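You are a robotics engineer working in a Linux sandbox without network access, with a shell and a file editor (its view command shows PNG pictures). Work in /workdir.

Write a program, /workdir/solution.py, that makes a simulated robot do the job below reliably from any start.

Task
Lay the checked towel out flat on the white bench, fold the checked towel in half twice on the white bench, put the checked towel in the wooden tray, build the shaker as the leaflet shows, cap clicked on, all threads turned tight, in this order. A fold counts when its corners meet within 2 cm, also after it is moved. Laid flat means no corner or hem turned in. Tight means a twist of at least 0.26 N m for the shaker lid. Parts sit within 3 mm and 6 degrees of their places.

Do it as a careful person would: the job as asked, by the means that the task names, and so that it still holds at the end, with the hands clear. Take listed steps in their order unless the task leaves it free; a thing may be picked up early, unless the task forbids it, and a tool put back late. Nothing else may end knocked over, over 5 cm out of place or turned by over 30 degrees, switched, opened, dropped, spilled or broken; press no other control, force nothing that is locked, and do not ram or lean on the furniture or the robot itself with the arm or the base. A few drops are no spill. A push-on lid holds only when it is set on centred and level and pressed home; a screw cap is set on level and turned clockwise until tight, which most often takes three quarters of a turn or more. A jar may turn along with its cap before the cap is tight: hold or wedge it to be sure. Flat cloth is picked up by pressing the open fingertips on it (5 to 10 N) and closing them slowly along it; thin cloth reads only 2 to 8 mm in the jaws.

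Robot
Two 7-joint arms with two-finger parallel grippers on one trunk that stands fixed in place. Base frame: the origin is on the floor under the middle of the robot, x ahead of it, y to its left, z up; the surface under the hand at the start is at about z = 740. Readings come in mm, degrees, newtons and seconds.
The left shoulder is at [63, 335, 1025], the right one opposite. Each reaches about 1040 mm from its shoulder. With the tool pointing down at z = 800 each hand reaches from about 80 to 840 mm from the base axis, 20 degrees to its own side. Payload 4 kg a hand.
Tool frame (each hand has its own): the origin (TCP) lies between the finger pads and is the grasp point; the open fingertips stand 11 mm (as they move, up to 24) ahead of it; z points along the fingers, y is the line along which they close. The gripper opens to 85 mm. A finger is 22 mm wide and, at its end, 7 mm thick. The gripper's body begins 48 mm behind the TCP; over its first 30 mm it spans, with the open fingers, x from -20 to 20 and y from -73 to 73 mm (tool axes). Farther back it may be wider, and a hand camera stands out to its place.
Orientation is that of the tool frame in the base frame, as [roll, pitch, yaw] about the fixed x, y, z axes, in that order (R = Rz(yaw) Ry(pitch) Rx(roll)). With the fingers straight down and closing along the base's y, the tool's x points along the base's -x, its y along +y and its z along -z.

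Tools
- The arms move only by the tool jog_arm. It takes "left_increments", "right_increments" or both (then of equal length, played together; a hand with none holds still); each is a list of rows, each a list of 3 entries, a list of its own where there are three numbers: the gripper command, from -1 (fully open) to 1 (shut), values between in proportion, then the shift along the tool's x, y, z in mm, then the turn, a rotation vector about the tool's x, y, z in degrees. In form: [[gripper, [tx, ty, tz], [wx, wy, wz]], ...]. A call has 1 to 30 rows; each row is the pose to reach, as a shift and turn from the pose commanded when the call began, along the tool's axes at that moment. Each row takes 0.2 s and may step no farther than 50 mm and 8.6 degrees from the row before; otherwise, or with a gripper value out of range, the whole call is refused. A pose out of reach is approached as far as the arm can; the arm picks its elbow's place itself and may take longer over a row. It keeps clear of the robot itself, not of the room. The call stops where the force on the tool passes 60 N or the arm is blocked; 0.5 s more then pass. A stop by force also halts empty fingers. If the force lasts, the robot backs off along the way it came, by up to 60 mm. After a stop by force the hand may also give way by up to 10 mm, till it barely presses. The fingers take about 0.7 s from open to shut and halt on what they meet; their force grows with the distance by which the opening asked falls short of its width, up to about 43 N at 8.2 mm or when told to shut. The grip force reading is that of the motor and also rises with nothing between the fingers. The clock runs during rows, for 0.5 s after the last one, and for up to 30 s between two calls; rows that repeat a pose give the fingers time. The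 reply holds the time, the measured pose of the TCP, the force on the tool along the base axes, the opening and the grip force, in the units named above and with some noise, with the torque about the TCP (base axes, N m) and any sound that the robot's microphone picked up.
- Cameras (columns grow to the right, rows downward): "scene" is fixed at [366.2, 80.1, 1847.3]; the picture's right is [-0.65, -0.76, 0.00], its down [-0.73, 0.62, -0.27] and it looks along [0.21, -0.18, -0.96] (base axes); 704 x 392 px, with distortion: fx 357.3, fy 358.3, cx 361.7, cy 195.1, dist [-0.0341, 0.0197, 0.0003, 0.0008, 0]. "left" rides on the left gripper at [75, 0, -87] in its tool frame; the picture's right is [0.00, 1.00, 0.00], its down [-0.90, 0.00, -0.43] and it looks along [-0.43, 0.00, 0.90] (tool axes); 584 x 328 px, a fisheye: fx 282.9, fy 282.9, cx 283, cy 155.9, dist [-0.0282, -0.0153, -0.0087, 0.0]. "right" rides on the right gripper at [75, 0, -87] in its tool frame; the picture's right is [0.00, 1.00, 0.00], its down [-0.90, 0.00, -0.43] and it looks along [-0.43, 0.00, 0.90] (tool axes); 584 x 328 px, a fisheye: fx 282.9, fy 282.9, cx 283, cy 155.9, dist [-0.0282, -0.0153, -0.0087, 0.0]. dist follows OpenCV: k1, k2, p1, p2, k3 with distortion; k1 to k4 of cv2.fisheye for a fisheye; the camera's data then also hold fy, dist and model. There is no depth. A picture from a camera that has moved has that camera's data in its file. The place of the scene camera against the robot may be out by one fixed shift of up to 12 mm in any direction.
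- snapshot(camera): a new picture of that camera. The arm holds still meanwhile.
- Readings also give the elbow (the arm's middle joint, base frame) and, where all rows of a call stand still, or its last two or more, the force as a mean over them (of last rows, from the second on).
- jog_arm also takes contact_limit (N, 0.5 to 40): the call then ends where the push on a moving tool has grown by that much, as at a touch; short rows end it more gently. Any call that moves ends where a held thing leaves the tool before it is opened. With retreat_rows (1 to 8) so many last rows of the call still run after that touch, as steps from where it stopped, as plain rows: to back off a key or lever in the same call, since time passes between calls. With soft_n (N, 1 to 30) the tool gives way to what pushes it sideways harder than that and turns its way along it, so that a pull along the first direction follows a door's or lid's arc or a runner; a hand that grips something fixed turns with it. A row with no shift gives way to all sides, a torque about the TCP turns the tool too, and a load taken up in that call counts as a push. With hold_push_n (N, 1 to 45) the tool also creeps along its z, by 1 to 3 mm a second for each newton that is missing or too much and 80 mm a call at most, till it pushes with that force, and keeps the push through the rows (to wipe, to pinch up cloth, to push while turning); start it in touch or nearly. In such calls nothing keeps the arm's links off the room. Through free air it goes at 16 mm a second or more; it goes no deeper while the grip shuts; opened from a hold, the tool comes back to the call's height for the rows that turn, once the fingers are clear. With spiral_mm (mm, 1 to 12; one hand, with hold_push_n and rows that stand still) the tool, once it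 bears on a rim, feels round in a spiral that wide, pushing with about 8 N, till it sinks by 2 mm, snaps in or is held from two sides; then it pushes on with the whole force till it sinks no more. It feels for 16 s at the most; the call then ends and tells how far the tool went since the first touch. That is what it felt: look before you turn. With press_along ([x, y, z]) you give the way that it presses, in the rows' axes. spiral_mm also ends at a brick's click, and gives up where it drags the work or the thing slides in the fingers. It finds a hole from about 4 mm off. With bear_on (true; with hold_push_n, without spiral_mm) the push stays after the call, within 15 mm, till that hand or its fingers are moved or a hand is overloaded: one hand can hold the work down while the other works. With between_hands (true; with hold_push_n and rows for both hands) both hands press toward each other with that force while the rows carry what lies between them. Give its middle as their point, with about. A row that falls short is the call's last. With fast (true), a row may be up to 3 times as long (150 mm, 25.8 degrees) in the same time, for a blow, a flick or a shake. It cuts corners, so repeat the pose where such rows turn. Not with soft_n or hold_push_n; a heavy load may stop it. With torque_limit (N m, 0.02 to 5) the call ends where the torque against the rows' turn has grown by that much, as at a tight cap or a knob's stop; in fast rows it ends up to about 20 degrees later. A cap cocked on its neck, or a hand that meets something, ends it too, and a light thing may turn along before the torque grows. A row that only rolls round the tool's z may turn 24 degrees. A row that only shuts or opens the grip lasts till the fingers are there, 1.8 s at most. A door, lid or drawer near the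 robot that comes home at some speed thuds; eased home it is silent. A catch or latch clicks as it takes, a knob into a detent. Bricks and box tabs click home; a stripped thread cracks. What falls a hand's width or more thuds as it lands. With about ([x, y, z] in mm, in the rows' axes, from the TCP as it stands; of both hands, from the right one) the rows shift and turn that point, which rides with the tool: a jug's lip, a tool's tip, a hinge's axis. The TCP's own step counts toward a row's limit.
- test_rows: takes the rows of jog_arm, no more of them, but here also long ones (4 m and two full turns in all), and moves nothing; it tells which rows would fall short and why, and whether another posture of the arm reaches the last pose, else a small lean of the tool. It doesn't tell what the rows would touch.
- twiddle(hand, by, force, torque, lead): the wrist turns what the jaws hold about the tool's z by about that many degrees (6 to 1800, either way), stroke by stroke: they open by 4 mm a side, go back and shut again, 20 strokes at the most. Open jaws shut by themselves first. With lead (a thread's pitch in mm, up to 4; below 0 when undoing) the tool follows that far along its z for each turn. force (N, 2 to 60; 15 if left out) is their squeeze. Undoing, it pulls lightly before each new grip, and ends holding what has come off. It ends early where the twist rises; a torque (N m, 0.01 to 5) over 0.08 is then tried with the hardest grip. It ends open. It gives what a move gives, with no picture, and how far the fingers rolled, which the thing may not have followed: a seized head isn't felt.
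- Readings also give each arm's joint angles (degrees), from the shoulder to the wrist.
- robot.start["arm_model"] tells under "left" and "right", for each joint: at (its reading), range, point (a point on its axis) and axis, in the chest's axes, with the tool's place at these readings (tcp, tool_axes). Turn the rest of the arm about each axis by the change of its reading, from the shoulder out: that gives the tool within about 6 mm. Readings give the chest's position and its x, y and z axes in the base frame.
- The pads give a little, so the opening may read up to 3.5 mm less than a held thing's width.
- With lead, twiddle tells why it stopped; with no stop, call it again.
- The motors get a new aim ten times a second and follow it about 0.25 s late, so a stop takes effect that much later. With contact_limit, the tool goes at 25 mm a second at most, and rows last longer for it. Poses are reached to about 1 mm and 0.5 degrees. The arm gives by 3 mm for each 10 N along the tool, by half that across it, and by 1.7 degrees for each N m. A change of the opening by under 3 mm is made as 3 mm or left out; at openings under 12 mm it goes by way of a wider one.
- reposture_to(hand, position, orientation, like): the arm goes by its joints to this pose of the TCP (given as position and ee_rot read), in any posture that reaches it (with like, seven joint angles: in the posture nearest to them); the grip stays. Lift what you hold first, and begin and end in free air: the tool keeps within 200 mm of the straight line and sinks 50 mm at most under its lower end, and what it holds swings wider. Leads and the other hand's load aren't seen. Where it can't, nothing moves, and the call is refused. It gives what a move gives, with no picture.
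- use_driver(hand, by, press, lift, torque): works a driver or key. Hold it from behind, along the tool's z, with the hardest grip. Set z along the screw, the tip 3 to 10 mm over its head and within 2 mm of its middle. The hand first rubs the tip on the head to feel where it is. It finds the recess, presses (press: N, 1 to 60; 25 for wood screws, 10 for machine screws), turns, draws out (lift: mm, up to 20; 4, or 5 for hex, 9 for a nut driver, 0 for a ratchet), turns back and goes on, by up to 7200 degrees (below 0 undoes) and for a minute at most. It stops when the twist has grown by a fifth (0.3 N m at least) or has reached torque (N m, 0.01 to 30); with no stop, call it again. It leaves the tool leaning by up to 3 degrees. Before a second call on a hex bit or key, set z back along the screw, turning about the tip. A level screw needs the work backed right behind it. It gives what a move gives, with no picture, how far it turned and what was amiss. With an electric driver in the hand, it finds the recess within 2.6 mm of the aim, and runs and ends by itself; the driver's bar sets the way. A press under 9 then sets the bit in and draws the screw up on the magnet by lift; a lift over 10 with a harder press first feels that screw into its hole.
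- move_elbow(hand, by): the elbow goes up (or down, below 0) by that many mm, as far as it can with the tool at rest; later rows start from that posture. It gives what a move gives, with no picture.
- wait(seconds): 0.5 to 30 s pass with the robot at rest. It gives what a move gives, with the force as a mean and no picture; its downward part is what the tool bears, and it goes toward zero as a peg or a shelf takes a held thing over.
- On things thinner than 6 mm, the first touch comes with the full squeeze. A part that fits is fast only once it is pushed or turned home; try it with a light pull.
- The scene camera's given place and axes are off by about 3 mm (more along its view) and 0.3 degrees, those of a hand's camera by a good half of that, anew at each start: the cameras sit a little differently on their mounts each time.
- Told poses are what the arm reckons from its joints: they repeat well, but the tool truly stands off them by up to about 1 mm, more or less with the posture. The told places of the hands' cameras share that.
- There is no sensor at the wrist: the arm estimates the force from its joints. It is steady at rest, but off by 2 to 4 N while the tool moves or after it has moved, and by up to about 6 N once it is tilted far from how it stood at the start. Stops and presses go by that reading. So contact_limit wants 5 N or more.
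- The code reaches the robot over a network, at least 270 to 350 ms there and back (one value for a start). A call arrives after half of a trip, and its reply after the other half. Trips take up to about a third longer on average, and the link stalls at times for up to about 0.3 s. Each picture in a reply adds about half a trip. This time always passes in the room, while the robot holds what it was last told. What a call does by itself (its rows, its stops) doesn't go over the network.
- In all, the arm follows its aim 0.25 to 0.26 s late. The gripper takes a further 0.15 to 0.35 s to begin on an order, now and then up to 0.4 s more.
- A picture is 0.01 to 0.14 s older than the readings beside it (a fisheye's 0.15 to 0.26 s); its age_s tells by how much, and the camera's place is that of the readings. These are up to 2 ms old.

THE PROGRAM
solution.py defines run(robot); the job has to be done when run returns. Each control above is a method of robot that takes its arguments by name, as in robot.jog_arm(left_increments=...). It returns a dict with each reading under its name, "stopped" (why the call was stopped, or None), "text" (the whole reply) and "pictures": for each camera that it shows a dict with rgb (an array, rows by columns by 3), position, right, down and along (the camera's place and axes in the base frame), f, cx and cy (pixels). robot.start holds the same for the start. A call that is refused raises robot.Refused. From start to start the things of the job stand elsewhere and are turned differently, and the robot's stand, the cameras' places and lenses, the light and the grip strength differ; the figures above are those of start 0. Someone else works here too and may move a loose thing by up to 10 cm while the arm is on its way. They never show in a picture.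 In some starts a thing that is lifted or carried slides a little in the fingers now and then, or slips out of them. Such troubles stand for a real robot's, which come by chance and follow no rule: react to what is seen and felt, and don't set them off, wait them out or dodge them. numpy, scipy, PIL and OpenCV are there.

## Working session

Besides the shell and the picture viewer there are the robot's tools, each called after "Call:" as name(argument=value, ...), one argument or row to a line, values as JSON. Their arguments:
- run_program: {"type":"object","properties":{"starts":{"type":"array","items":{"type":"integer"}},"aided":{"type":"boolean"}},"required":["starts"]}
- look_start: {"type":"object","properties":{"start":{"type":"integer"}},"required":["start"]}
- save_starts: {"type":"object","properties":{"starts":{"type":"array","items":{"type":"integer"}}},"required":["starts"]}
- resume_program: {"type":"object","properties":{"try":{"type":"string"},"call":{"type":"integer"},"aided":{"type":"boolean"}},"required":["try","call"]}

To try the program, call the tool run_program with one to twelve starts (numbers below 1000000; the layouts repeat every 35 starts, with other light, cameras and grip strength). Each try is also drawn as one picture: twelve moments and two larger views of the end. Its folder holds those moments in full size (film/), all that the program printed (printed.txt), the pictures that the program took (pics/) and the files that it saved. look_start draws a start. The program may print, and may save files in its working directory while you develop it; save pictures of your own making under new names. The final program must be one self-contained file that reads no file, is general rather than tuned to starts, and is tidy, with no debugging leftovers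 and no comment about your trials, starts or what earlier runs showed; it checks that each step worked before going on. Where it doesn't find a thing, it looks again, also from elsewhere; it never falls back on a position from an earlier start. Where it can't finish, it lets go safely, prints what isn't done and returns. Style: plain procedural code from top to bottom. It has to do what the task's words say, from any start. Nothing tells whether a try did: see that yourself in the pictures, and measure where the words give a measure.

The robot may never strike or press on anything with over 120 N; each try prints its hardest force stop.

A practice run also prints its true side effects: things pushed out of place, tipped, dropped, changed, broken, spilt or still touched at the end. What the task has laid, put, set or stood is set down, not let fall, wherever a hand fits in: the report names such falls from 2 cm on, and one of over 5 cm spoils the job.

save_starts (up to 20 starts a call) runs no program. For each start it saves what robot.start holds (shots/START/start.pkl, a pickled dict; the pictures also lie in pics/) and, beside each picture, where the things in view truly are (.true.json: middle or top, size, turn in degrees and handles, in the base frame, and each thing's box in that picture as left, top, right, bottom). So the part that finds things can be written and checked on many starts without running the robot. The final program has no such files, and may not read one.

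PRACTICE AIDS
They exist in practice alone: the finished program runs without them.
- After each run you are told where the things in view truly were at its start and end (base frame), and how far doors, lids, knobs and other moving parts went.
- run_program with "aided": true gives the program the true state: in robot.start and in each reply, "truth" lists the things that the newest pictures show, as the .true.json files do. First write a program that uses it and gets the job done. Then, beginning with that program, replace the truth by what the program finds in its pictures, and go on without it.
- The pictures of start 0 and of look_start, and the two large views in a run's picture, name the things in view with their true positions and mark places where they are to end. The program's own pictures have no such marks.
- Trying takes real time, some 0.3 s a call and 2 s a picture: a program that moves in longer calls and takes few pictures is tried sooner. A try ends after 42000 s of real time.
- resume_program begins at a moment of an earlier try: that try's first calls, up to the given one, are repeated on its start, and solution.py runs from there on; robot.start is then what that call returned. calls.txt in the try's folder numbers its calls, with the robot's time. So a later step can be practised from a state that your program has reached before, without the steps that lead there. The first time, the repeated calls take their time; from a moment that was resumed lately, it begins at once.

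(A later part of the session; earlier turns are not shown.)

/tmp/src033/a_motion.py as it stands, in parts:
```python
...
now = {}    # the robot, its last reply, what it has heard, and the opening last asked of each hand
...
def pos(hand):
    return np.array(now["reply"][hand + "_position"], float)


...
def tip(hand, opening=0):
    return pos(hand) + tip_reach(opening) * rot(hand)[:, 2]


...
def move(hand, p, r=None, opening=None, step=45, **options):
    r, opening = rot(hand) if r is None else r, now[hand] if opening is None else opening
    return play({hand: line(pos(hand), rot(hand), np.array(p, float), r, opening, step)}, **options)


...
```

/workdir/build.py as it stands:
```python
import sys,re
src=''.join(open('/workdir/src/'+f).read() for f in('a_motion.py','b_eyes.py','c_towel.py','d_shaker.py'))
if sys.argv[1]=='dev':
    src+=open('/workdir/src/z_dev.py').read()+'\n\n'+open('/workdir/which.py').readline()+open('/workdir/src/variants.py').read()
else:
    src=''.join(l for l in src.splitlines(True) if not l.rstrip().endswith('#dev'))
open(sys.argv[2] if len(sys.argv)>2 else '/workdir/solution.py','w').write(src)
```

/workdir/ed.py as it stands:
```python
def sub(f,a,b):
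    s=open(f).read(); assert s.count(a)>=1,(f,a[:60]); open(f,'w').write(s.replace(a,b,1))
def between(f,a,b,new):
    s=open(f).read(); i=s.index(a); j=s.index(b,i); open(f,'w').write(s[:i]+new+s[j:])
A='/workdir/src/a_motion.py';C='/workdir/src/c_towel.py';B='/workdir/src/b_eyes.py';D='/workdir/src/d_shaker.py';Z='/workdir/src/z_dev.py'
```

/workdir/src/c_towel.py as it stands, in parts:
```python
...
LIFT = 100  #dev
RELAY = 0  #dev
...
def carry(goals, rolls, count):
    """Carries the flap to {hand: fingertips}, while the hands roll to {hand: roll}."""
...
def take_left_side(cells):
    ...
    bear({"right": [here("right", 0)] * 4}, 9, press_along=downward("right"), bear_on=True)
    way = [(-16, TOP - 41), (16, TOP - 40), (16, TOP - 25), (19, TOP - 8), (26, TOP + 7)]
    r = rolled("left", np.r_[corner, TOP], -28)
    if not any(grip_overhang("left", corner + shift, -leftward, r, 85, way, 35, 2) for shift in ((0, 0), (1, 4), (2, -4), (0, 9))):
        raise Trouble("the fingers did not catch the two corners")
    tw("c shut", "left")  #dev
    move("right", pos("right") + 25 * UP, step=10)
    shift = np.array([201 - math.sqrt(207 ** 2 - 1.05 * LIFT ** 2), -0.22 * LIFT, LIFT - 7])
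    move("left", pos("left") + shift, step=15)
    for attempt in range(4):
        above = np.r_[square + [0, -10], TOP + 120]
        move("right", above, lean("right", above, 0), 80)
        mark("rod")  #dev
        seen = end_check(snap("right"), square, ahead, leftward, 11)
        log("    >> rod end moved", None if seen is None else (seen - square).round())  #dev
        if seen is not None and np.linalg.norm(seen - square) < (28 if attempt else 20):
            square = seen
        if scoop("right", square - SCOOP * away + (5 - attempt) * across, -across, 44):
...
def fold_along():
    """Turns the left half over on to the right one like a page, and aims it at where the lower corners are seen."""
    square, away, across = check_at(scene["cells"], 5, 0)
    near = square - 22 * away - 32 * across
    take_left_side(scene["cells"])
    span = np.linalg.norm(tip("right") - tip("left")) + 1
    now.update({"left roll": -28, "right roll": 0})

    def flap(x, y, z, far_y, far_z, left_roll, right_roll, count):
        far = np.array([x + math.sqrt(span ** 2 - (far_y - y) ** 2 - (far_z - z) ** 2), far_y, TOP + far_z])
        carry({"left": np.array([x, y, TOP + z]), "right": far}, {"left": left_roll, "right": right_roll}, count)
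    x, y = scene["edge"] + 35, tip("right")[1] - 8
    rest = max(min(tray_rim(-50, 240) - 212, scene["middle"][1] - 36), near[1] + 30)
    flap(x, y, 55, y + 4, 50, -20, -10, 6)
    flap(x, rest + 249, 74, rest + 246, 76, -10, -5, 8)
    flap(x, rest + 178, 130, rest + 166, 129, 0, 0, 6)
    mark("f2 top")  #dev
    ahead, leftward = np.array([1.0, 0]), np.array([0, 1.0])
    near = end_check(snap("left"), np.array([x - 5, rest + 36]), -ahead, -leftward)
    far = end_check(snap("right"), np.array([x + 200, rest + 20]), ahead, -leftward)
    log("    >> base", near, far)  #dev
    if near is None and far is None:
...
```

```bash
cd /workdir && cat src/b_eyes.py src/d_shaker.py
```

```text
# ---------------------------------------------------------------- pictures

PITCH = 39.0  # of the towel's checks


def bent(pic, angle):
    """Distance from the picture's centre, in focal lengths, of a ray at this angle to the camera's axis."""
    k = pic["dist"]
    return angle * (1 + k[0] * angle ** 2 + k[1] * angle ** 4 + k[2] * angle ** 6 + k[3] * angle ** 8)


def project(pic, points):
    d = np.asarray(points, float) - pic["position"]
    x, y, z = d @ np.array(pic["right"]), d @ np.array(pic["down"]), d @ np.array(pic["along"])
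    r = np.hypot(x, y) + 1e-9
    scale = bent(pic, np.minimum(np.arctan2(r, z), 1.3)) / r
    return np.stack([pic["cx"] + pic["f"] * scale * x, pic["cy"] + pic["fy"] * scale * y], -1)


def prepared(pic, opening):
    """A hand camera's picture with the bench scaled to white, and with the pixels that the fingers leave free."""
    rgb = pic["rgb"].astype(np.float32)
    middle = rgb[:190, 70:-70].reshape(-1, 3)
    low, high = np.percentile(middle.min(1), (55, 92))
    white = np.median(middle[(middle.min(1) >= low) & (middle.min(1) <= high)], 0)
    y, x = np.indices(rgb.shape[:2])
    x, y = (x - pic["cx"]) / pic["f"], (y - pic["cy"]) / pic["fy"]
    angles = np.linspace(0, 1.3, 100)
    angle = np.interp(np.hypot(x, y), bent(pic, angles), angles)
    z = np.hypot(x, y) / np.tan(angle + 1e-9) + 1e-9
    back = np.maximum(0.90 * y + 0.43 * z, 1e-6)
    ahead = 64 * (0.90 * z - 0.43 * y) / back - 87
    aside = abs(x) / back
    finger = (86 * aside > opening / 2 - 4) & ((64 * aside < opening / 2 + 14) | (ahead < -14))
    hidden = (ahead < -38) | (ahead < tip_reach(opening) + 3) & finger
    return dict(pic, rgb=rgb / white, free=~hidden & (angle < 0.98))


def snap(hand):
    reply = now["robot"].snapshot(camera=hand)
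    log_snap(hand, reply)  #dev
    return prepared(reply["pictures"][hand], gap(hand))


def sample(pic, points, image=None):
    """The picture's values at a grid of points; nan where it does not show them."""
    uv = project(pic, points).astype(np.float32)
    image = (pic["rgb"] if image is None else image).astype(np.float32)
    image[~pic["free"]] = math.nan
    return cv2.remap(image, uv[..., 0], uv[..., 1], cv2.INTER_LINEAR, borderValue=(math.nan,) * 3)


def grid(centre, half, z, step):
    a = np.arange(-half, half + step / 2, step)
    x, y = np.meshgrid(centre[0] + a, centre[1] + a, indexing="ij")
    return np.stack([x, y, np.full_like(x, z)], -1)


def disc(mm, step=2.0):
    n = int(mm / step) | 1
    return cv2.getStructuringElement(cv2.MORPH_ELLIPSE, (n, n))


def ramp(v, low, high):
    return np.clip((v - low) / (high - low), 0, 1).astype(np.float32)


def hue(pic, name):
    """How much each pixel has the colour of a thing, from 0 to 1."""
    rgb = cv2.GaussianBlur(pic["rgb"], (0, 0), 0.7)
    r, g, b = np.moveaxis(rgb / (rgb.sum(-1, keepdims=True) + 0.15), -1, 0)
    if name == "cap":
        return ramp(g - b, 0.06, 0.2) * ramp(g - r, 0.0, 0.04)
    if name == "ring":
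        return cv2.morphologyEx(ramp(r - b, 0.08, 0.3) * ramp(r - g, 0.04, 0.14), cv2.MORPH_TOPHAT, disc(44))
    if name == "lid":
        return ramp(b - r, 0.08, 0.2) * ramp(b - g, 0.04, 0.1)
    if name == "bottle":
        return ramp(np.minimum(g, b) - r, 0.02, 0.06) * ramp(g - b, -0.07, -0.04)
    if name == "tray":
        return ramp(r - b, 0.08, 0.16) * ramp(g - b, 0.0, 0.03)
    plain = 1 - ramp(np.ptp(rgb, axis=-1) / (rgb.mean(-1) + 0.1), 0.25, 0.45)
    if name == "strainer":
        return np.log(rgb.mean(-1) + 0.1) * plain
    grey = np.log(rgb.mean(-1) + 0.1)
    return np.minimum(abs(grey - cv2.medianBlur(grey, 5)) + abs(grey - cv2.GaussianBlur(grey, (0, 0), 2)) / 2, 0.15) * cv2.erode(plain, disc(14)) / 0.15


def band(inner, outer, step, reach):
    r = np.linalg.norm(grid((0, 0), reach, 0, step), axis=-1)
    k = ramp(r, inner - step / 2, inner + step / 2) ** (inner > 0) * (1 - ramp(r, outer - step / 2, outer + step / 2))
    return k / k.sum()


LOOKS = {"ball": (19, (9, 18), (23, 28), 0.2), "strainer": (22, (20, 25), (8, 17), 0.45), "ring": (6, (26, 30), (14, 23), 0.3),
         "lid": (14, (0, 29), (33, 39), 0.5), "cap": (10, (0, 13), (16, 21), 0.5)}


def spot(pic, name, centre, half, foot=TOP + 4, allowed=None):
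    """The best match of a small part in a picture: its place and how clear it is (1 is the least that counts)."""
    height, inside, outside, least = LOOKS[name]
    points = grid(centre, half + 42, foot + height, 1.5)
    like = sample(pic, points, hue(pic, name))
    seen = np.isfinite(like).astype(np.float32)
    plus, minus = band(*inside, 1.5, 42), band(*outside, 1.5, 42)
    mean = lambda image, kernel: cv2.filter2D(image, -1, kernel, borderType=cv2.BORDER_CONSTANT)
    like = np.nan_to_num(like)
    score = mean(like, plus) / (mean(seen, plus) + 1e-6) - mean(like, minus) / (mean(seen, minus) + 1e-6)
    good = (mean(seen, plus) > 0.9) & (mean(seen, minus) > 0.7) & (np.linalg.norm(points[..., :2] - centre[:2], axis=-1) < half)
    if allowed:
        good &= allowed(points)
    score = np.where(good, score, 0)
    i, j = np.unravel_index(score.argmax(), score.shape)
    near = np.linalg.norm(points - points[i, j], axis=-1) < 7
    weight = np.maximum(score[near] - 0.85 * score[i, j], 0) + 1e-9
    return weight @ points[near][:, :2] / weight.sum(), score[i, j] / least


def loop_heading(pic, centre, z):
    """The direction in which the ring's loop stands out."""
    turns = np.arange(0, 360, 5)
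    like = sample(pic, np.array([[np.r_[centre, z] + r * heading(a) for r in range(36, 56, 2)] for a in turns]), hue(pic, "ring"))
    return bearing(np.nansum(like, 1) @ np.array([heading(a) for a in turns]))


def bottle_axis(tilt, az):
    return heading(az) * math.sin(math.radians(tilt)) + UP * math.cos(math.radians(tilt))


def bottle_middle(x, y, tilt):
    return np.array([x, y, TOP + 2 + 75 * math.cos(math.radians(tilt)) + 29 * math.sin(math.radians(tilt))])


def bottle_misfit(views, x, y, tilt, az):
    """How badly the outline of a bottle in this pose matches the teal in the pictures: -1 is a perfect match."""
    axis, side = bottle_axis(tilt, az), heading(az + 90)
    angles = np.linspace(0, 2 * math.pi, 24, endpoint=False)[:, None]
    circle = np.cos(angles) * side + np.sin(angles) * np.cross(axis, side)
    shell = bottle_middle(x, y, tilt) + np.vstack([r * circle + along * axis for along, r in ((-75, 29), (50, 29), (75, 26.5))])
    gain = total = 0
    for pic, like in views:
        outline = np.zeros(like.shape, np.uint8)
        cv2.fillConvexPoly(outline, cv2.convexHull(np.int32(project(pic, shell) * 16)), 255, cv2.LINE_AA, 4)
        outline = outline * pic["free"] / np.float32(255)
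        gain += np.sum(outline * (2 * like - 1))
        total += like.sum()
    return -gain / max(total, 1)


def bottle_pose(pics, centre, half, allowed):
    """Fits a cylinder to the teal: its middle, its tilt and the heading of its mouth."""
    points = grid(centre, half, TOP + 30, 3.0)
    views, blobs = [], []
    for pic in pics:
        like = hue(pic, "bottle") * pic["free"]
        blob = cv2.morphologyEx(np.uint8(like > 0.5), cv2.MORPH_CLOSE, disc(30))
        count, labels = cv2.connectedComponents(cv2.morphologyEx(blob, cv2.MORPH_OPEN, disc(30)))
        found = [(sample(pic, points, labels == k) > 0.5) & allowed(points) for k in range(1, count)]
        if found and max(map(np.sum, found)) > 150:
            k = np.argmax(list(map(np.sum, found)))
            contours = cv2.findContours(np.uint8(labels == k + 1), cv2.RETR_EXTERNAL, cv2.CHAIN_APPROX_SIMPLE)[0]
            body = cv2.drawContours(np.zeros_like(blob), contours, -1, 1, -1)
            views.append((pic, np.maximum(like * cv2.dilate(body, disc(14)), cv2.erode(body, disc(10)))))
            blobs.append((pic["position"][:2], points[found[k]][:, :2]))
    if not views:
        return None
    eye, blob = max(blobs, key=lambda b: len(b[1]))
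    c = blob.mean(0)
    az = bearing(np.linalg.svd(blob - c, full_matrices=False)[2][0])

    def fit(pose, start, steps):
        f = minimize(lambda v: bottle_misfit(views, *pose(v)), start, method="Nelder-Mead",
                     options=dict(initial_simplex=np.vstack([start, start + np.diag(steps)]), xatol=0.3, fatol=1e-3, maxfev=170))
        return f.fun, pose(f.x)
    fits = [fit(lambda v: (*v, 0, 0), c + (eye - c) * 0.2, (12, 12))]
    if fits[0][0] > -0.88:
        fits += [fit(lambda v: (*v[:2], np.clip(v[2], 50, 90), v[3]), np.r_[c, 80, a], (15, 15, -20, 12)) for a in (az, az + 180)]
    misfit, (x, y, tilt, az) = min(fits)
    middle = bottle_middle(x, y, tilt)
    if tilt > 78:
        ends = np.array([[middle + 20 * UP + heading(az) * way * k for k in range(52, 66)] for way in (1, -1)])
        shade = np.nanmean([np.nanmean(sample(pic, ends), (1, 2)) for pic, _ in views], 0)
        tilt, az = 90, az + 180 * (shade[0] < shade[1])
    return (middle, tilt, (az + 180) % 360 - 180) if misfit < -0.5 else None


def dark_checks(pic, z):
    """Where the dark squares of the towel's pattern lie."""
    points = grid(np.array(pic["position"]) + 60 * np.array(pic["along"]), 330, z, 2.0)
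    grey = sample(pic, points).mean(-1)
    seen = np.isfinite(grey)
    grey = cv2.GaussianBlur(np.where(seen, grey, 0.9), (0, 0), 1.3)
    lows = (grey <= cv2.erode(grey, np.ones((9, 9)))) & (cv2.erode(np.uint8(seen), np.ones((7, 7))) > 0)
    lows[:12] = lows[-12:] = lows[:, :12] = lows[:, -12:] = False
    angles = np.arange(24) * math.pi / 12
    found = []
    for i, j in np.argwhere(lows):
        ring = grey[np.round(i + 8 * np.cos(angles)).astype(int), np.round(j + 8 * np.sin(angles)).astype(int)]
        if grey[i, j] < 0.52 * np.median(ring) and np.percentile(ring, 20) > 1.45 * grey[i, j]:
            weight = np.maximum(0.6 * grey[i, j] + 0.4 * np.percentile(ring, 20) - grey[i - 4:i + 5, j - 4:j + 5], 0)
            found.append(np.tensordot(weight, points[i - 4:i + 5, j - 4:j + 5, :2]) / weight.sum())
    return found


def lattice(pics, z):
    """The largest patch of dark squares in rows and columns: {(row, column): place}, rows counted from the far one, columns from the right."""
    dots = []
    for pic in pics:
        for p in dark_checks(pic, z):
            twin = [k for k, q in enumerate(dots) if np.linalg.norm(p - q) < 14]
            if twin:
                dots[twin[0]] = (dots[twin[0]] + p) / 2
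            else:
                dots.append(p)
    dots = np.array(dots).reshape(-1, 2)
    best, tried = {}, set()
    for seed in range(len(dots)):
        d = dots - dots[seed]
        d = d[abs(np.linalg.norm(d, axis=1) - PITCH) < 5]
        if seed in tried or len(d) != 4:
            continue
        axes = np.array([d[d[:, 0].argmax()], d[d[:, 1].argmax()]])
        if abs(np.linalg.det(axes)) < 0.85 * PITCH ** 2 or axes[0, 0] < 0.85 * PITCH:
            continue
        cells, used, todo = {(0, 0): dots[seed]}, {seed}, [(0, 0)]
        for i, j in todo:
            for step in ((1, 0), (-1, 0), (0, 1), (0, -1)):
                cell = (i + step[0], j + step[1])
                miss = np.linalg.norm(dots - cells[i, j] - step @ axes, axis=1)
                k = miss.argmin()
                if cell not in cells and k not in used and miss[k] < 11:
                    cells[cell] = dots[k]
                    used.add(k)
                    todo.append(cell)
        tried |= used
        best = max(best, cells, key=len)
    if len(best) < 12:
        return {}
    index = np.array(list(best))
    right = max(range(index[:, 1].min(), index[:, 1].max()), key=lambda j: ((index[:, 1] >= j) & (index[:, 1] < j + 8)).sum() + 2 * (index[:, 1] == j).sum())
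    far = max((i for i in index[:, 0] if (index[:, 0] == i).sum() >= 5), default=index[:, 0].max())
    return {(far - i, j - right): p for (i, j), p in best.items() if i <= far and 0 <= j - right < 8}


def check_at(cells, row, column):
    """The place of a square, reckoned from the nearest ones seen, and the towel's two directions there."""
    index, places = np.array(list(cells), float), np.array(list(cells.values()))
    away = abs(index - [row, column]) @ [1, 1.5]
    weight = 1 / (1 + away[:, None] ** 2 / 9)
    axes = np.linalg.lstsq(np.c_[index, np.ones(len(index))] * weight, places * weight, rcond=None)[0][:2]
    k = away.argmin()
    return places[k] + ([row, column] - index[k]) @ axes, -unit(axes[0]), unit(axes[1])


def towel_outline(pics, centre, half):
    """Points of the bench that the towel covers."""
    points = grid(centre, half, TOP + 3, 2.0)
    dots = np.array([p for pic in pics for p in dark_checks(pic, TOP + 3)]).reshape(-1, 2)
    apart = np.linalg.norm(dots[:, None] - dots, axis=-1)
    dots = dots[(abs(apart - PITCH) < 6).sum(1) >= 2]
    cover = np.zeros(points.shape[:2], np.uint8)
    for i, j in np.int32((dots - points[0, 0, :2]) / 2):
        cv2.circle(cover, (j, i), 15, 1, -1)
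    count, labels, stats, _ = cv2.connectedComponentsWithStats(cover)
    if count < 2 or stats[1:, 4].max() < 5000:
        return None
    return points[labels == 1 + stats[1:, 4].argmax()][:, :2]


def line_strength(pics, origin, angle, xs, ys):
    """For lines across the bench at these distances from origin: the share of each that shows an edge."""
    x, y = np.meshgrid(xs, ys, indexing="ij")
    points = np.r_[origin, TOP] + x[..., None] * heading(angle) + y[..., None] * heading(angle + 90)
    shares = []
    for pic in pics:
        shade = cv2.GaussianBlur(np.log(sample(pic, points) + 0.1), (3, 5), 0)
        step = abs(np.gradient(shade, axis=0)).max(-1) / (xs[1] - xs[0])
        seen = np.isfinite(step)
        shares.append((np.where(seen, np.tanh(step / 0.03), 0).sum(1), seen.sum(1)))
    return sum(s[0] for s in shares) / np.maximum(sum(s[1] for s in shares), len(ys) / 2)


def front_edge(pics, y, near, far):
    """The x of the bench's front edge, between near and far: the last clear edge that runs right across."""
    found = []
    for pic in pics:
        xs = np.arange(near, far, 1.0)
        share = line_strength([pic], (0, y), 0, xs, np.arange(-130, 131, 3.0))
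        if share.max() > 0.6:
            k = np.flatnonzero(share > 0.85 * share.max())[-1]
            weight = np.maximum(share - 0.7 * share.max(), 0) * (abs(xs - xs[k]) < 9)
            found.append(weight @ xs / weight.sum())
    return np.mean(found) if found and np.ptp(found) < 12 else None


def leaflet_foot(pics, y, near, far):
    """The first long edge behind the work: a function that gives its x at any y."""
    xs = np.arange(near, far, 2.0)
    turns = np.arange(-24, 25, 1.5)
    share = np.array([line_strength(pics, (0, y) + heading(0)[:2] * near, a, xs - near, np.arange(-150, 151, 5.0)) for a in turns])
    if share.max() < 0.55:
        return lambda at: far + 0 * at
    best = share.max(1).argmax()
    x = xs[np.flatnonzero(share[best] > 0.5 * share.max())[0]]
    a = math.radians(turns[best])
    return lambda at: near + (x - near) / math.cos(a) - math.tan(a) * (at - y)
< truncated lines 309-472 >
...+ 70], yaw)
        place, reach = centre - 10 * r[:2, 2], tip_reach(opening)
        if abs(yaw) > 25:
            swing("right", np.r_[place, TOP + 200], r)
        move("right", np.r_[place, max(TOP + 58 + reach, lowest(place, r, reach, things))], r, opening)
        touched = sink("right", TOP - 7 + met + reach)
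        level = pos("right")[2] - reach - met
        log("    >> touch", name, yaw, touched, round(level, 1))  #dev
        if touched and level < TOP + (16 if name == "ball" else 12):
            play({"right": [(np.r_[place, level + held + tip_reach(width)], r, opening)] * 2})
            jaws("right", 0)
            log("    >> got", name, gap("right"))  #dev
            if holds(name):
                return pos("right") - np.r_[centre, level]
            jaws("right", opening)
        move("right", np.r_[place, TOP + 190])
    raise Trouble(f"the {name} could not be picked up")


def holds(name):
    width, slack = (60, 6) if name == "bottle" else (PARTS[name][0], 9 if name == "ball" else 4.5)
    return abs(gap("right") - width) < slack


def bring(name, grip, place):
    """Carries a part low over the bench to above this place. Tells whether it is still in the fingers."""
    start, r, things = pos("right")[:2], rot("right"), obstacles(name)
    stops = np.linspace(start, place + grip[:2], 2 + int(np.linalg.norm(place + grip[:2] - start) / 28))
    heights = [lowest(p, r, grip[2], things) for p in stops]
    way = [np.r_[p, max(heights[max(k - 1, 0):k + 2])] for k, p in enumerate(stops)] + [np.r_[stops[-1], heights[-1]]] * 2
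    way[0][2] = max(way[0][2], pos("right")[2])
    play({"right": [(p, r, 0) for p in way]})
    if holds(name):
        return True
    log("    >> SLIPPED", name)  #dev
    if name in loose:
        loose[name] = pos("right")[:2] if pos("right")[2] - grip[2] < TOP + 70 else None
    rise()
    return False


def rise(z=TOP + 230):
    move("right", np.r_[pos("right")[:2], max(z, pos("right")[2])], step=30)


def set_down(name, grip, place):
    if bring(name, grip, place):
        sink("right", TOP - 8 + grip[2])
        jaws("right", PARTS[name][1])
        loose[name] = place
        rise(TOP + 190)


def free_place(pics, near):
    """An even, empty place among the parts."""
    points = grid((scene["edge"] + 200, scene["middle"][1] - 265), 190, TOP + 4, 2.0)
    steps = [np.hypot(*np.gradient(cv2.GaussianBlur(np.log(sample(pic, points).mean(-1) + 0.1), (7, 7), 0))) for pic in pics]
    seen = np.isfinite(steps)
    even = seen.any(0) & (np.where(seen, steps, 0).sum(0) < 0.05 * seen.sum(0))
    room = np.minimum(2 * cv2.distanceTransform(np.uint8(even), cv2.DIST_L2, 3), 30)
    for place, radius, _ in obstacles(None):
        room += np.minimum(np.linalg.norm(points[..., :2] - place, axis=-1) - radius - 50, 0)
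    inside = (abs(points[..., 0] - scene["edge"] - 250) < 125) & (abs(points[..., 1] - points[..., 1].mean()) < 55)
    score = np.where(inside, room - np.linalg.norm(points[..., :2] - near, axis=-1) / 60, -999)
    return points[np.unravel_index(score.argmax(), score.shape)][:2]


def make_room(pics):
    """Moves the parts that lie where the towel is to be spread. Tells whether the hand went over to them."""
    def in_the_way():
        return [name for name, place in loose.items() if place is not None and place[1] > scene["middle"][1] - WIDE / 2 - 28]
    note_parts(pics)
    if not in_the_way():
        return False
    move("left", pos("left") + [0, 100, 0])
    pics = survey()
    for _ in range(4):
        for name in in_the_way():
            place = free_place(pics, loose[name])
            log("    >> clear", name, place)  #dev
            set_down(name, grasp(name), place)
    rise()
    return True


# ---------------------------------------------------------------- the bottle

def locate_bottle():
    for _ in range(6):
        if scene["bottle"] is None:
            survey("bottle")
        guess = scene["bottle"][0][:2]
        fly(np.r_[guess, TOP + 250])
        mark("close bottle")  #dev
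        scene["bottle"] = bottle_pose([snap("right")], guess, 180, open_bench("bottle"))
        log("    >> close bottle", scene["bottle"])  #dev
        if scene["bottle"] and np.linalg.norm(scene["bottle"][0][:2] - guess) < 30:
            return scene["bottle"]
    raise Trouble("the bottle was not found")


def raise_bottle(middle, tilt, az):
    """Stands a toppled bottle up. Where the hand can't get at it for that, it lays it nearer, with its mouth ahead."""
    p, yaw = middle + 12 * bottle_axis(tilt, az), float(np.clip(az, -160, 170))
    for pitch in np.arange(tilt - (58 if abs(az) < 60 else 90), -41, -1):
        r = turn(UP * yaw) @ turn([0, pitch, 0]) @ down(0)
        if wrist_span("right", p, r) < 716:
            break
    slant, (x, y) = tilt - pitch, scene["work"]
    swing("right", p - 70 * r[:, 2] + 70 * UP, r)
    move("right", p - 70 * r[:, 2], r, 85)
    move("right", p - 2 * r[:, 2], step=15, contact_limit=12)
    jaws("right", 0)
    if slant < 76:
        place, height, r = np.array([max(x + 60, 560), y]), 87, turn(UP * -10) @ turn([0, -slant, 0]) @ down(0)
    else:
        place, height, r = np.array([min(x, 520), y - 20]), 31, turn([0, 90 - slant, 0]) @ down(0)
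    log("    >> raise", slant, pitch, yaw, gap("right"))  #dev
    if holds("bottle"):
        move("right", p + [-25, 0, 90], step=20)
    if holds("bottle"):
        swing("right", np.r_[place, TOP + 160], r)
    if holds("bottle"):
        move("right", np.r_[place, TOP + height + 16], step=20)
        sink("right", TOP + height - 12)
    scene["bottle"] = (pos("right"), 0, 0)
    jaws("right", 85)
    move("right", pos("right") - 60 * rot("right")[:, 2] + 10 * UP, step=20)
    rise(TOP + 260)


def shift_bottle(centre):
    """Carries the standing bottle to the work place. Tells whether it got there."""
    r = lean("right", np.r_[centre, TOP + 185], 0)
    move("right", np.r_[centre, TOP + 185], r)
    if not move("right", np.r_[centre, TOP + 118], step=15, contact_limit=10):
        jaws("right", 0)
    there = holds("bottle") and bring("bottle", np.array([0, 0, 118]), scene["work"]) and sink("right", TOP + 100)
    scene["bottle"] = (pos("right"), 0, 0)
    jaws("right", 85)
    rise(TOP + 250)
    return there


def hold_bottle():
    """The left hand takes the bottle from the side. Tells whether it has it."""
    r = turn(heading(-175) * 60) @ down(95)
    p = np.r_[scene["work"] - 6 * heading(-85)[:2], TOP + 63]
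    swing("left", np.r_[scene["work"] + [0, 190], TOP + 190], r)
    move("left", p - 80 * r[:, 2], r, 85)
    move("left", p, step=15)
    jaws("left", 0)
    scene["held"] = abs(gap("left") - 59) < 6
    if not scene["held"]:
        release_bottle()
    return scene["held"]


def step_aside(place):
    """The left hand carries the bottle away from a part that has come to lie beside it."""
    x, y = scene["work"]
    choices = np.clip([place[0] - 135, place[0] + 135], max(scene["edge"] + 70, 380), min(scene["edge"] + 340, 670))
    shift = max(choices, key=lambda to: min(abs(to - place[0]), 120) + 30 * ((to - place[0]) * (x - place[0]) > 0)) - x
    log("    >> step aside", shift)  #dev
    rise()
    play({"left": [here("left", 0, (shift * s, 0, z)) for s, z in ((0, 6), (0.25, 8), (0.5, 8), (0.75, 8), (1, 8), (1, 4), (1, 0), (1, 0))]})
    scene["work"] = np.array([x + shift, y])
    scene["bottle"] = (np.r_[scene["work"], TOP + 75], 0, 0)


def release_bottle():
    jaws("left", 85)
    move("left", pos("left") - 110 * rot("left")[:, 2])
    move("left", pos("left") + [0, 90, 70])


def stand_bottle():
    scene.update(outline=np.empty((0, 2)), bottle=None)
    scene["work"] = np.array([min(scene["edge"] + 250, 580), min(scene["middle"][1] - 3, tray_rim(100, 400) - 170)])
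    clear = np.r_[scene["work"] + [0, 380], TOP + 260]
    move("left", clear, lean("left", clear, -90), 85)
    placed = False
    for _ in range(10):
        middle, tilt, az = locate_bottle()
        if tilt > 20:
            raise_bottle(middle, tilt, az)
            placed = False
        elif not placed or np.linalg.norm(middle[:2] - scene["work"]) > 10:
            placed = shift_bottle(middle[:2])
        elif hold_bottle():
            scene["bottle"] = (np.r_[scene["work"], TOP + 75], 0, 0)
            return
    raise Trouble("the bottle could not be stood up and held")


# ---------------------------------------------------------------- building the shaker

def side_place():
    """A clear place beside the bottle."""
    x, y = scene["work"] + [110, -95]
    return np.array([min(x, scene["foot"](y) - 65), y])


def hook_on(grip):
    """Dips one side of the ring or lid down beside the neck, draws that side against the neck and levels it there."""
    r = rot("right")
    way = unit(r[:, 0] * [1, 1, 0])

    def pose(offset, z, tilt):
        slant = turn(np.cross(UP, way) * tilt)
        return np.r_[scene["work"], TOP + RIM + z] + offset * way + slant @ grip, slant @ r, 0
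    dip = [(4, z, 12) for z in (20, 20, 12, 6, 3, 1.5, 1.5)] + [(offset, 1.5, 12) for offset in (2, 0, -1.5, -2.5, -2.5)]
    play({"right": [pose(*step) for step in dip + [(-2.5, 0, 8), (-2.5, -1.5, 4), (-2.5, -3, 0), (-1, -4, 0), (0, -4, 0)]]})


def seat(name, grip):
    """Lowers the held part on to the bottle, feeling round for its place if it bears on a rim. Tells whether it went in."""
    height, slack, spirals = SEATS[name]
    if name in ("ring", "lid"):
        hook_on(grip)
        log("    >> hooked", now["reply"]["right_force"])  #dev
    for spiral in (*spirals, 0):
        sink("right", TOP + height + grip[2] - 6)
        log("    >> seat", name, round(pos("right")[2] - grip[2], 1), ((pos("right") - grip)[:2] - scene["work"]).round(1))  #dev
        tw("seat " + name, "right")  #dev
        if pos("right")[2] - grip[2] < TOP + height + slack:
            return holds(name)
        if spiral and holds(name):
            bear({"right": [here("right", 0)] * 3}, 10, spiral_mm=spiral, press_along=downward("right"))
    return False


def fit(name, finish):
    """Fetches a part, brings it over the bottle and finishes it there. The lid and the cap are first set level on the bench."""
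    for _ in range(5):
        grip = grasp(name)
        if name in ("lid", "cap") and np.linalg.norm(loose[name] - side_place()) > 20:
            set_down(name, grip, side_place())
        elif bring(name, grip, scene["work"]):
            if finish(name, grip):
                del loose[name]
                rise()
                return
            rise(TOP + 190 + grip[2])
            set_down(name, grip, side_place())
    raise Trouble(f"the {name} could not be put on")


def drop_in(name, grip):
    if sink("right", TOP + 147 + grip[2], 8):
        return False
    jaws("right", 52)
    return True


def set_on(name, grip):
    if not seat(name, grip):
        return False
    jaws("right", PARTS[name][1] - 8)
    return True


def twist(by, **options):
    """Turns the lid stroke by stroke. Gives how far the fingers rolled, and whether the twist rose."""
    stopped = call("twiddle", hand="right", by=by, force=20, lead=math.copysign(3.5, by), **options)
    now["right"] = gap("right")
    return abs(float(re.search(r"fingers rolled: (\S+)", now["reply"]["text"])[1])), "torque" in stopped


def screw_on(name, grip):
    if not seat(name, grip):
        return False
    total, tight = 0, False
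    while not tight and total < 2000:
        rolled_by, tight = twist(1080, torque=0.42)
        total += max(rolled_by, 1 if tight else 300)
    tw("screwed", "right")  #dev
    if tight and total > 250:
        jaws("right", 76)
        return True
    twist(-total - 180 if tight else -180)
    jaws("right", 0)
    return False


def click_on(name, grip):
    now["heard"] = ""
    clicked = lambda: bool(re.search("snap|click", now["heard"]))
    if not seat(name, grip):
        return False
    bear({"right": [here("right", 0)] * 10}, 45, press_along=downward("right"))
    tw("pressed", "right")  #dev
    jaws("right", 40)
    for _ in range(3):
        if not clicked():
            move("right", np.r_[pos("right")[:2], TOP + 215], step=15)
            jaws("right", 0)
            sink("right", TOP + 192)
            bear({"right": [here("right", 0)] * 10}, 45, press_along=downward("right"))
            tw("pressed again", "right")  #dev
    if not clicked():
        raise Trouble("the cap was not heard to click")
    return True


def true_up_camera():
    """The strainer in the bottle's mouth is at a known place: where the camera sees it tells the camera's own error."""
    fly(np.r_[scene["work"], TOP + 300])
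    mark("bias")  #dev
    place, score = spot(snap("right"), "strainer", scene["work"], 15, TOP + SEATS["strainer"][0])
    log("    >> bias", (place - scene["work"]).round(1), round(float(score), 1))  #dev
    if score >= 1 and np.linalg.norm(place - scene["work"]) < 6:
        scene["bias"] = place - scene["work"]


def build_shaker():
    stand_bottle()
    fit("ball", drop_in)
    fit("strainer", set_on)
    true_up_camera()
    fit("ring", set_on)
    fit("lid", screw_on)
    fit("cap", click_on)
    release_bottle()
    tw("end", "right")  #dev


# ---------------------------------------------------------------- the job

def spread_towel():
    pics = find_scene()
    if make_room(pics) | nudge_tray():
        pics = look_down(scene["middle"])
    lay_flat(pics)


def let_go_safely():
    """Lowers what the hands hold till it is borne, opens them and draws them back."""
    for hand in reversed(HANDS):
        try:
            if now[hand] == 0 and gap(hand) > 0.4 and not (hand == "left" and scene.get("held")):
                if gap(hand) < 7:
                    move(hand, np.r_[max(pos(hand)[0], scene["edge"] + 250), pos(hand)[1:]], step=20)
                move(hand, pos(hand) - UP * max(0, tip(hand)[2] - TOP - 15), step=5, contact_limit=8)
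            jaws(hand, min(85, gap(hand) + 25))
            move(hand, pos(hand) - 70 * rot(hand)[:, 2] + 30 * UP, step=20)
        except (Trouble, now["robot"].Refused):
            print(f"The {hand} hand could not be drawn back.")


def run(robot):
    for memory in (now, aim, scene, loose):
        memory.clear()
    now.update(robot=robot, reply=robot.start, heard="", left=85, right=85)
    scene.update(bias=np.zeros(2))
    loose.update(dict.fromkeys(PARTS))
    steps = [("laying the towel flat", spread_towel), ("the first fold", fold_across), ("the second fold", fold_along),
             ("putting the towel in the tray", put_in_tray), ("building the shaker", build_shaker)]
    return dev_run(steps)  #dev
    for k, (_, step) in enumerate(steps):
        try:
            step()
        except (Trouble, robot.Refused) as trouble:
            let_go_safely()
            print(f"Stopped: {trouble}. Not done: {', '.join(name for name, _ in steps[k:])}.")
            return
    print("The towel lies folded in the tray and the shaker is built.")
```

```bash
cd /workdir && python3 - <<'E'
from ed import *
sub(C,'''    move("left", pos("left") + shift, step=15)
''','''    now.update({"left roll": -28, "right roll": 0})
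    carry({"left": tip("left") + shift}, {"left": -15}, 8)
''')
sub(C,'''    now.update({"left roll": -28, "right roll": 0})

    def flap''','''
    def flap''')
sub(C,"flap(x, y, 55, y + 4, 50, -20, -10, 6)","flap(x, y, 55, y + 4, 50, -15, -10, 6)")
E
cat > variants.py <<'E'
CAP = 1e9
TOWEL_ONLY = False
V = lambda **k: dict(TOWEL_ONLY=True, CAP=345, **k)
VARIANTS = {17: V(LIFT=100), 20: V(LIFT=80), 10: V(LIFT=55), 14: V(LIFT=100), 23: V(LIFT=80), 30: V(LIFT=55), 21: V(LIFT=100), 18: V(LIFT=80), 9: V(LIFT=55), 2: V(LIFT=100, RELAY=2), 32: V(LIFT=80, RELAY=2), 25: V(LIFT=55)}
E
ls src/; python3 build.py dev && python3 mock2.py towel runs/029_start20 2>&1 | tail -30; grep -n "def fold_along" -A22 src/c_towel.py
```

```text
a_motion.py
b_eyes.py
c_towel.py
d_shaker.py
variants.py
z_dev.py
  CLOSE 21 ['fold_along973', 'take_left_side953', 'scoop645']
  CLOSE 20 ['fold_along973', 'take_left_side953', 'scoop646']
  CLOSE 18 ['take_left_side953', 'scoop650', 'bear225']
  CLOSE 19 ['take_left_side953', 'scoop651', 'clamp583']
  CLOSE 23 ['fold_along981', 'flap978', 'carry920']
TROUBLE the towel does not lie well inside the tray
ok t 238
393:def fold_along():
394-    """Turns the left half over on to the right one like a page, and aims it at where the lower corners are seen."""
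395-    square, away, across = check_at(scene["cells"], 5, 0)
396-    near = square - 22 * away - 32 * across
397-    take_left_side(scene["cells"])
398-    span = np.linalg.norm(tip("right") - tip("left")) + 1
399-
400-    def flap(x, y, z, far_y, far_z, left_roll, right_roll, count):
401-        far = np.array([x + math.sqrt(span ** 2 - (far_y - y) ** 2 - (far_z - z) ** 2), far_y, TOP + far_z])
402-        carry({"left": np.array([x, y, TOP + z]), "right": far}, {"left": left_roll, "right": right_roll}, count)
403-    x, y = scene["edge"] + 35, tip("right")[1] - 8
404-    rest = max(min(tray_rim(-50, 240) - 212, scene["middle"][1] - 36), near[1] + 30)
405-    flap(x, y, 55, y + 4, 50, -15, -10, 6)
406-    flap(x, rest + 249, 74, rest + 246, 76, -10, -5, 8)
407-    flap(x, rest + 178, 130, rest + 166, 129, 0, 0, 6)
408-    mark("f2 top")  #dev
409-    ahead, leftward = np.array([1.0, 0]), np.array([0, 1.0])
410-    near = end_check(snap("left"), np.array([x - 5, rest + 36]), -ahead, -leftward)
411-    far = end_check(snap("right"), np.array([x + 200, rest + 20]), ahead, -leftward)
412-    log("    >> base", near, far)  #dev
413-    if near is None and far is None:
414-        raise Trouble("the towel's lower half was not seen")
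415-    near, far = far - [203, -20] if near is None else near, near + [203, -20] if far is None else far
```

```bash
cd /workdir && mv variants.py src/variants.py && python3 build.py dev && python3 mock2.py towel runs/029_start20 2>&1 | tail -30; rm -rf /tmp/src034; cp -r src /tmp/src034
```

```text
TROUBLE the towel does not lie well inside the tray
ok t 238
```

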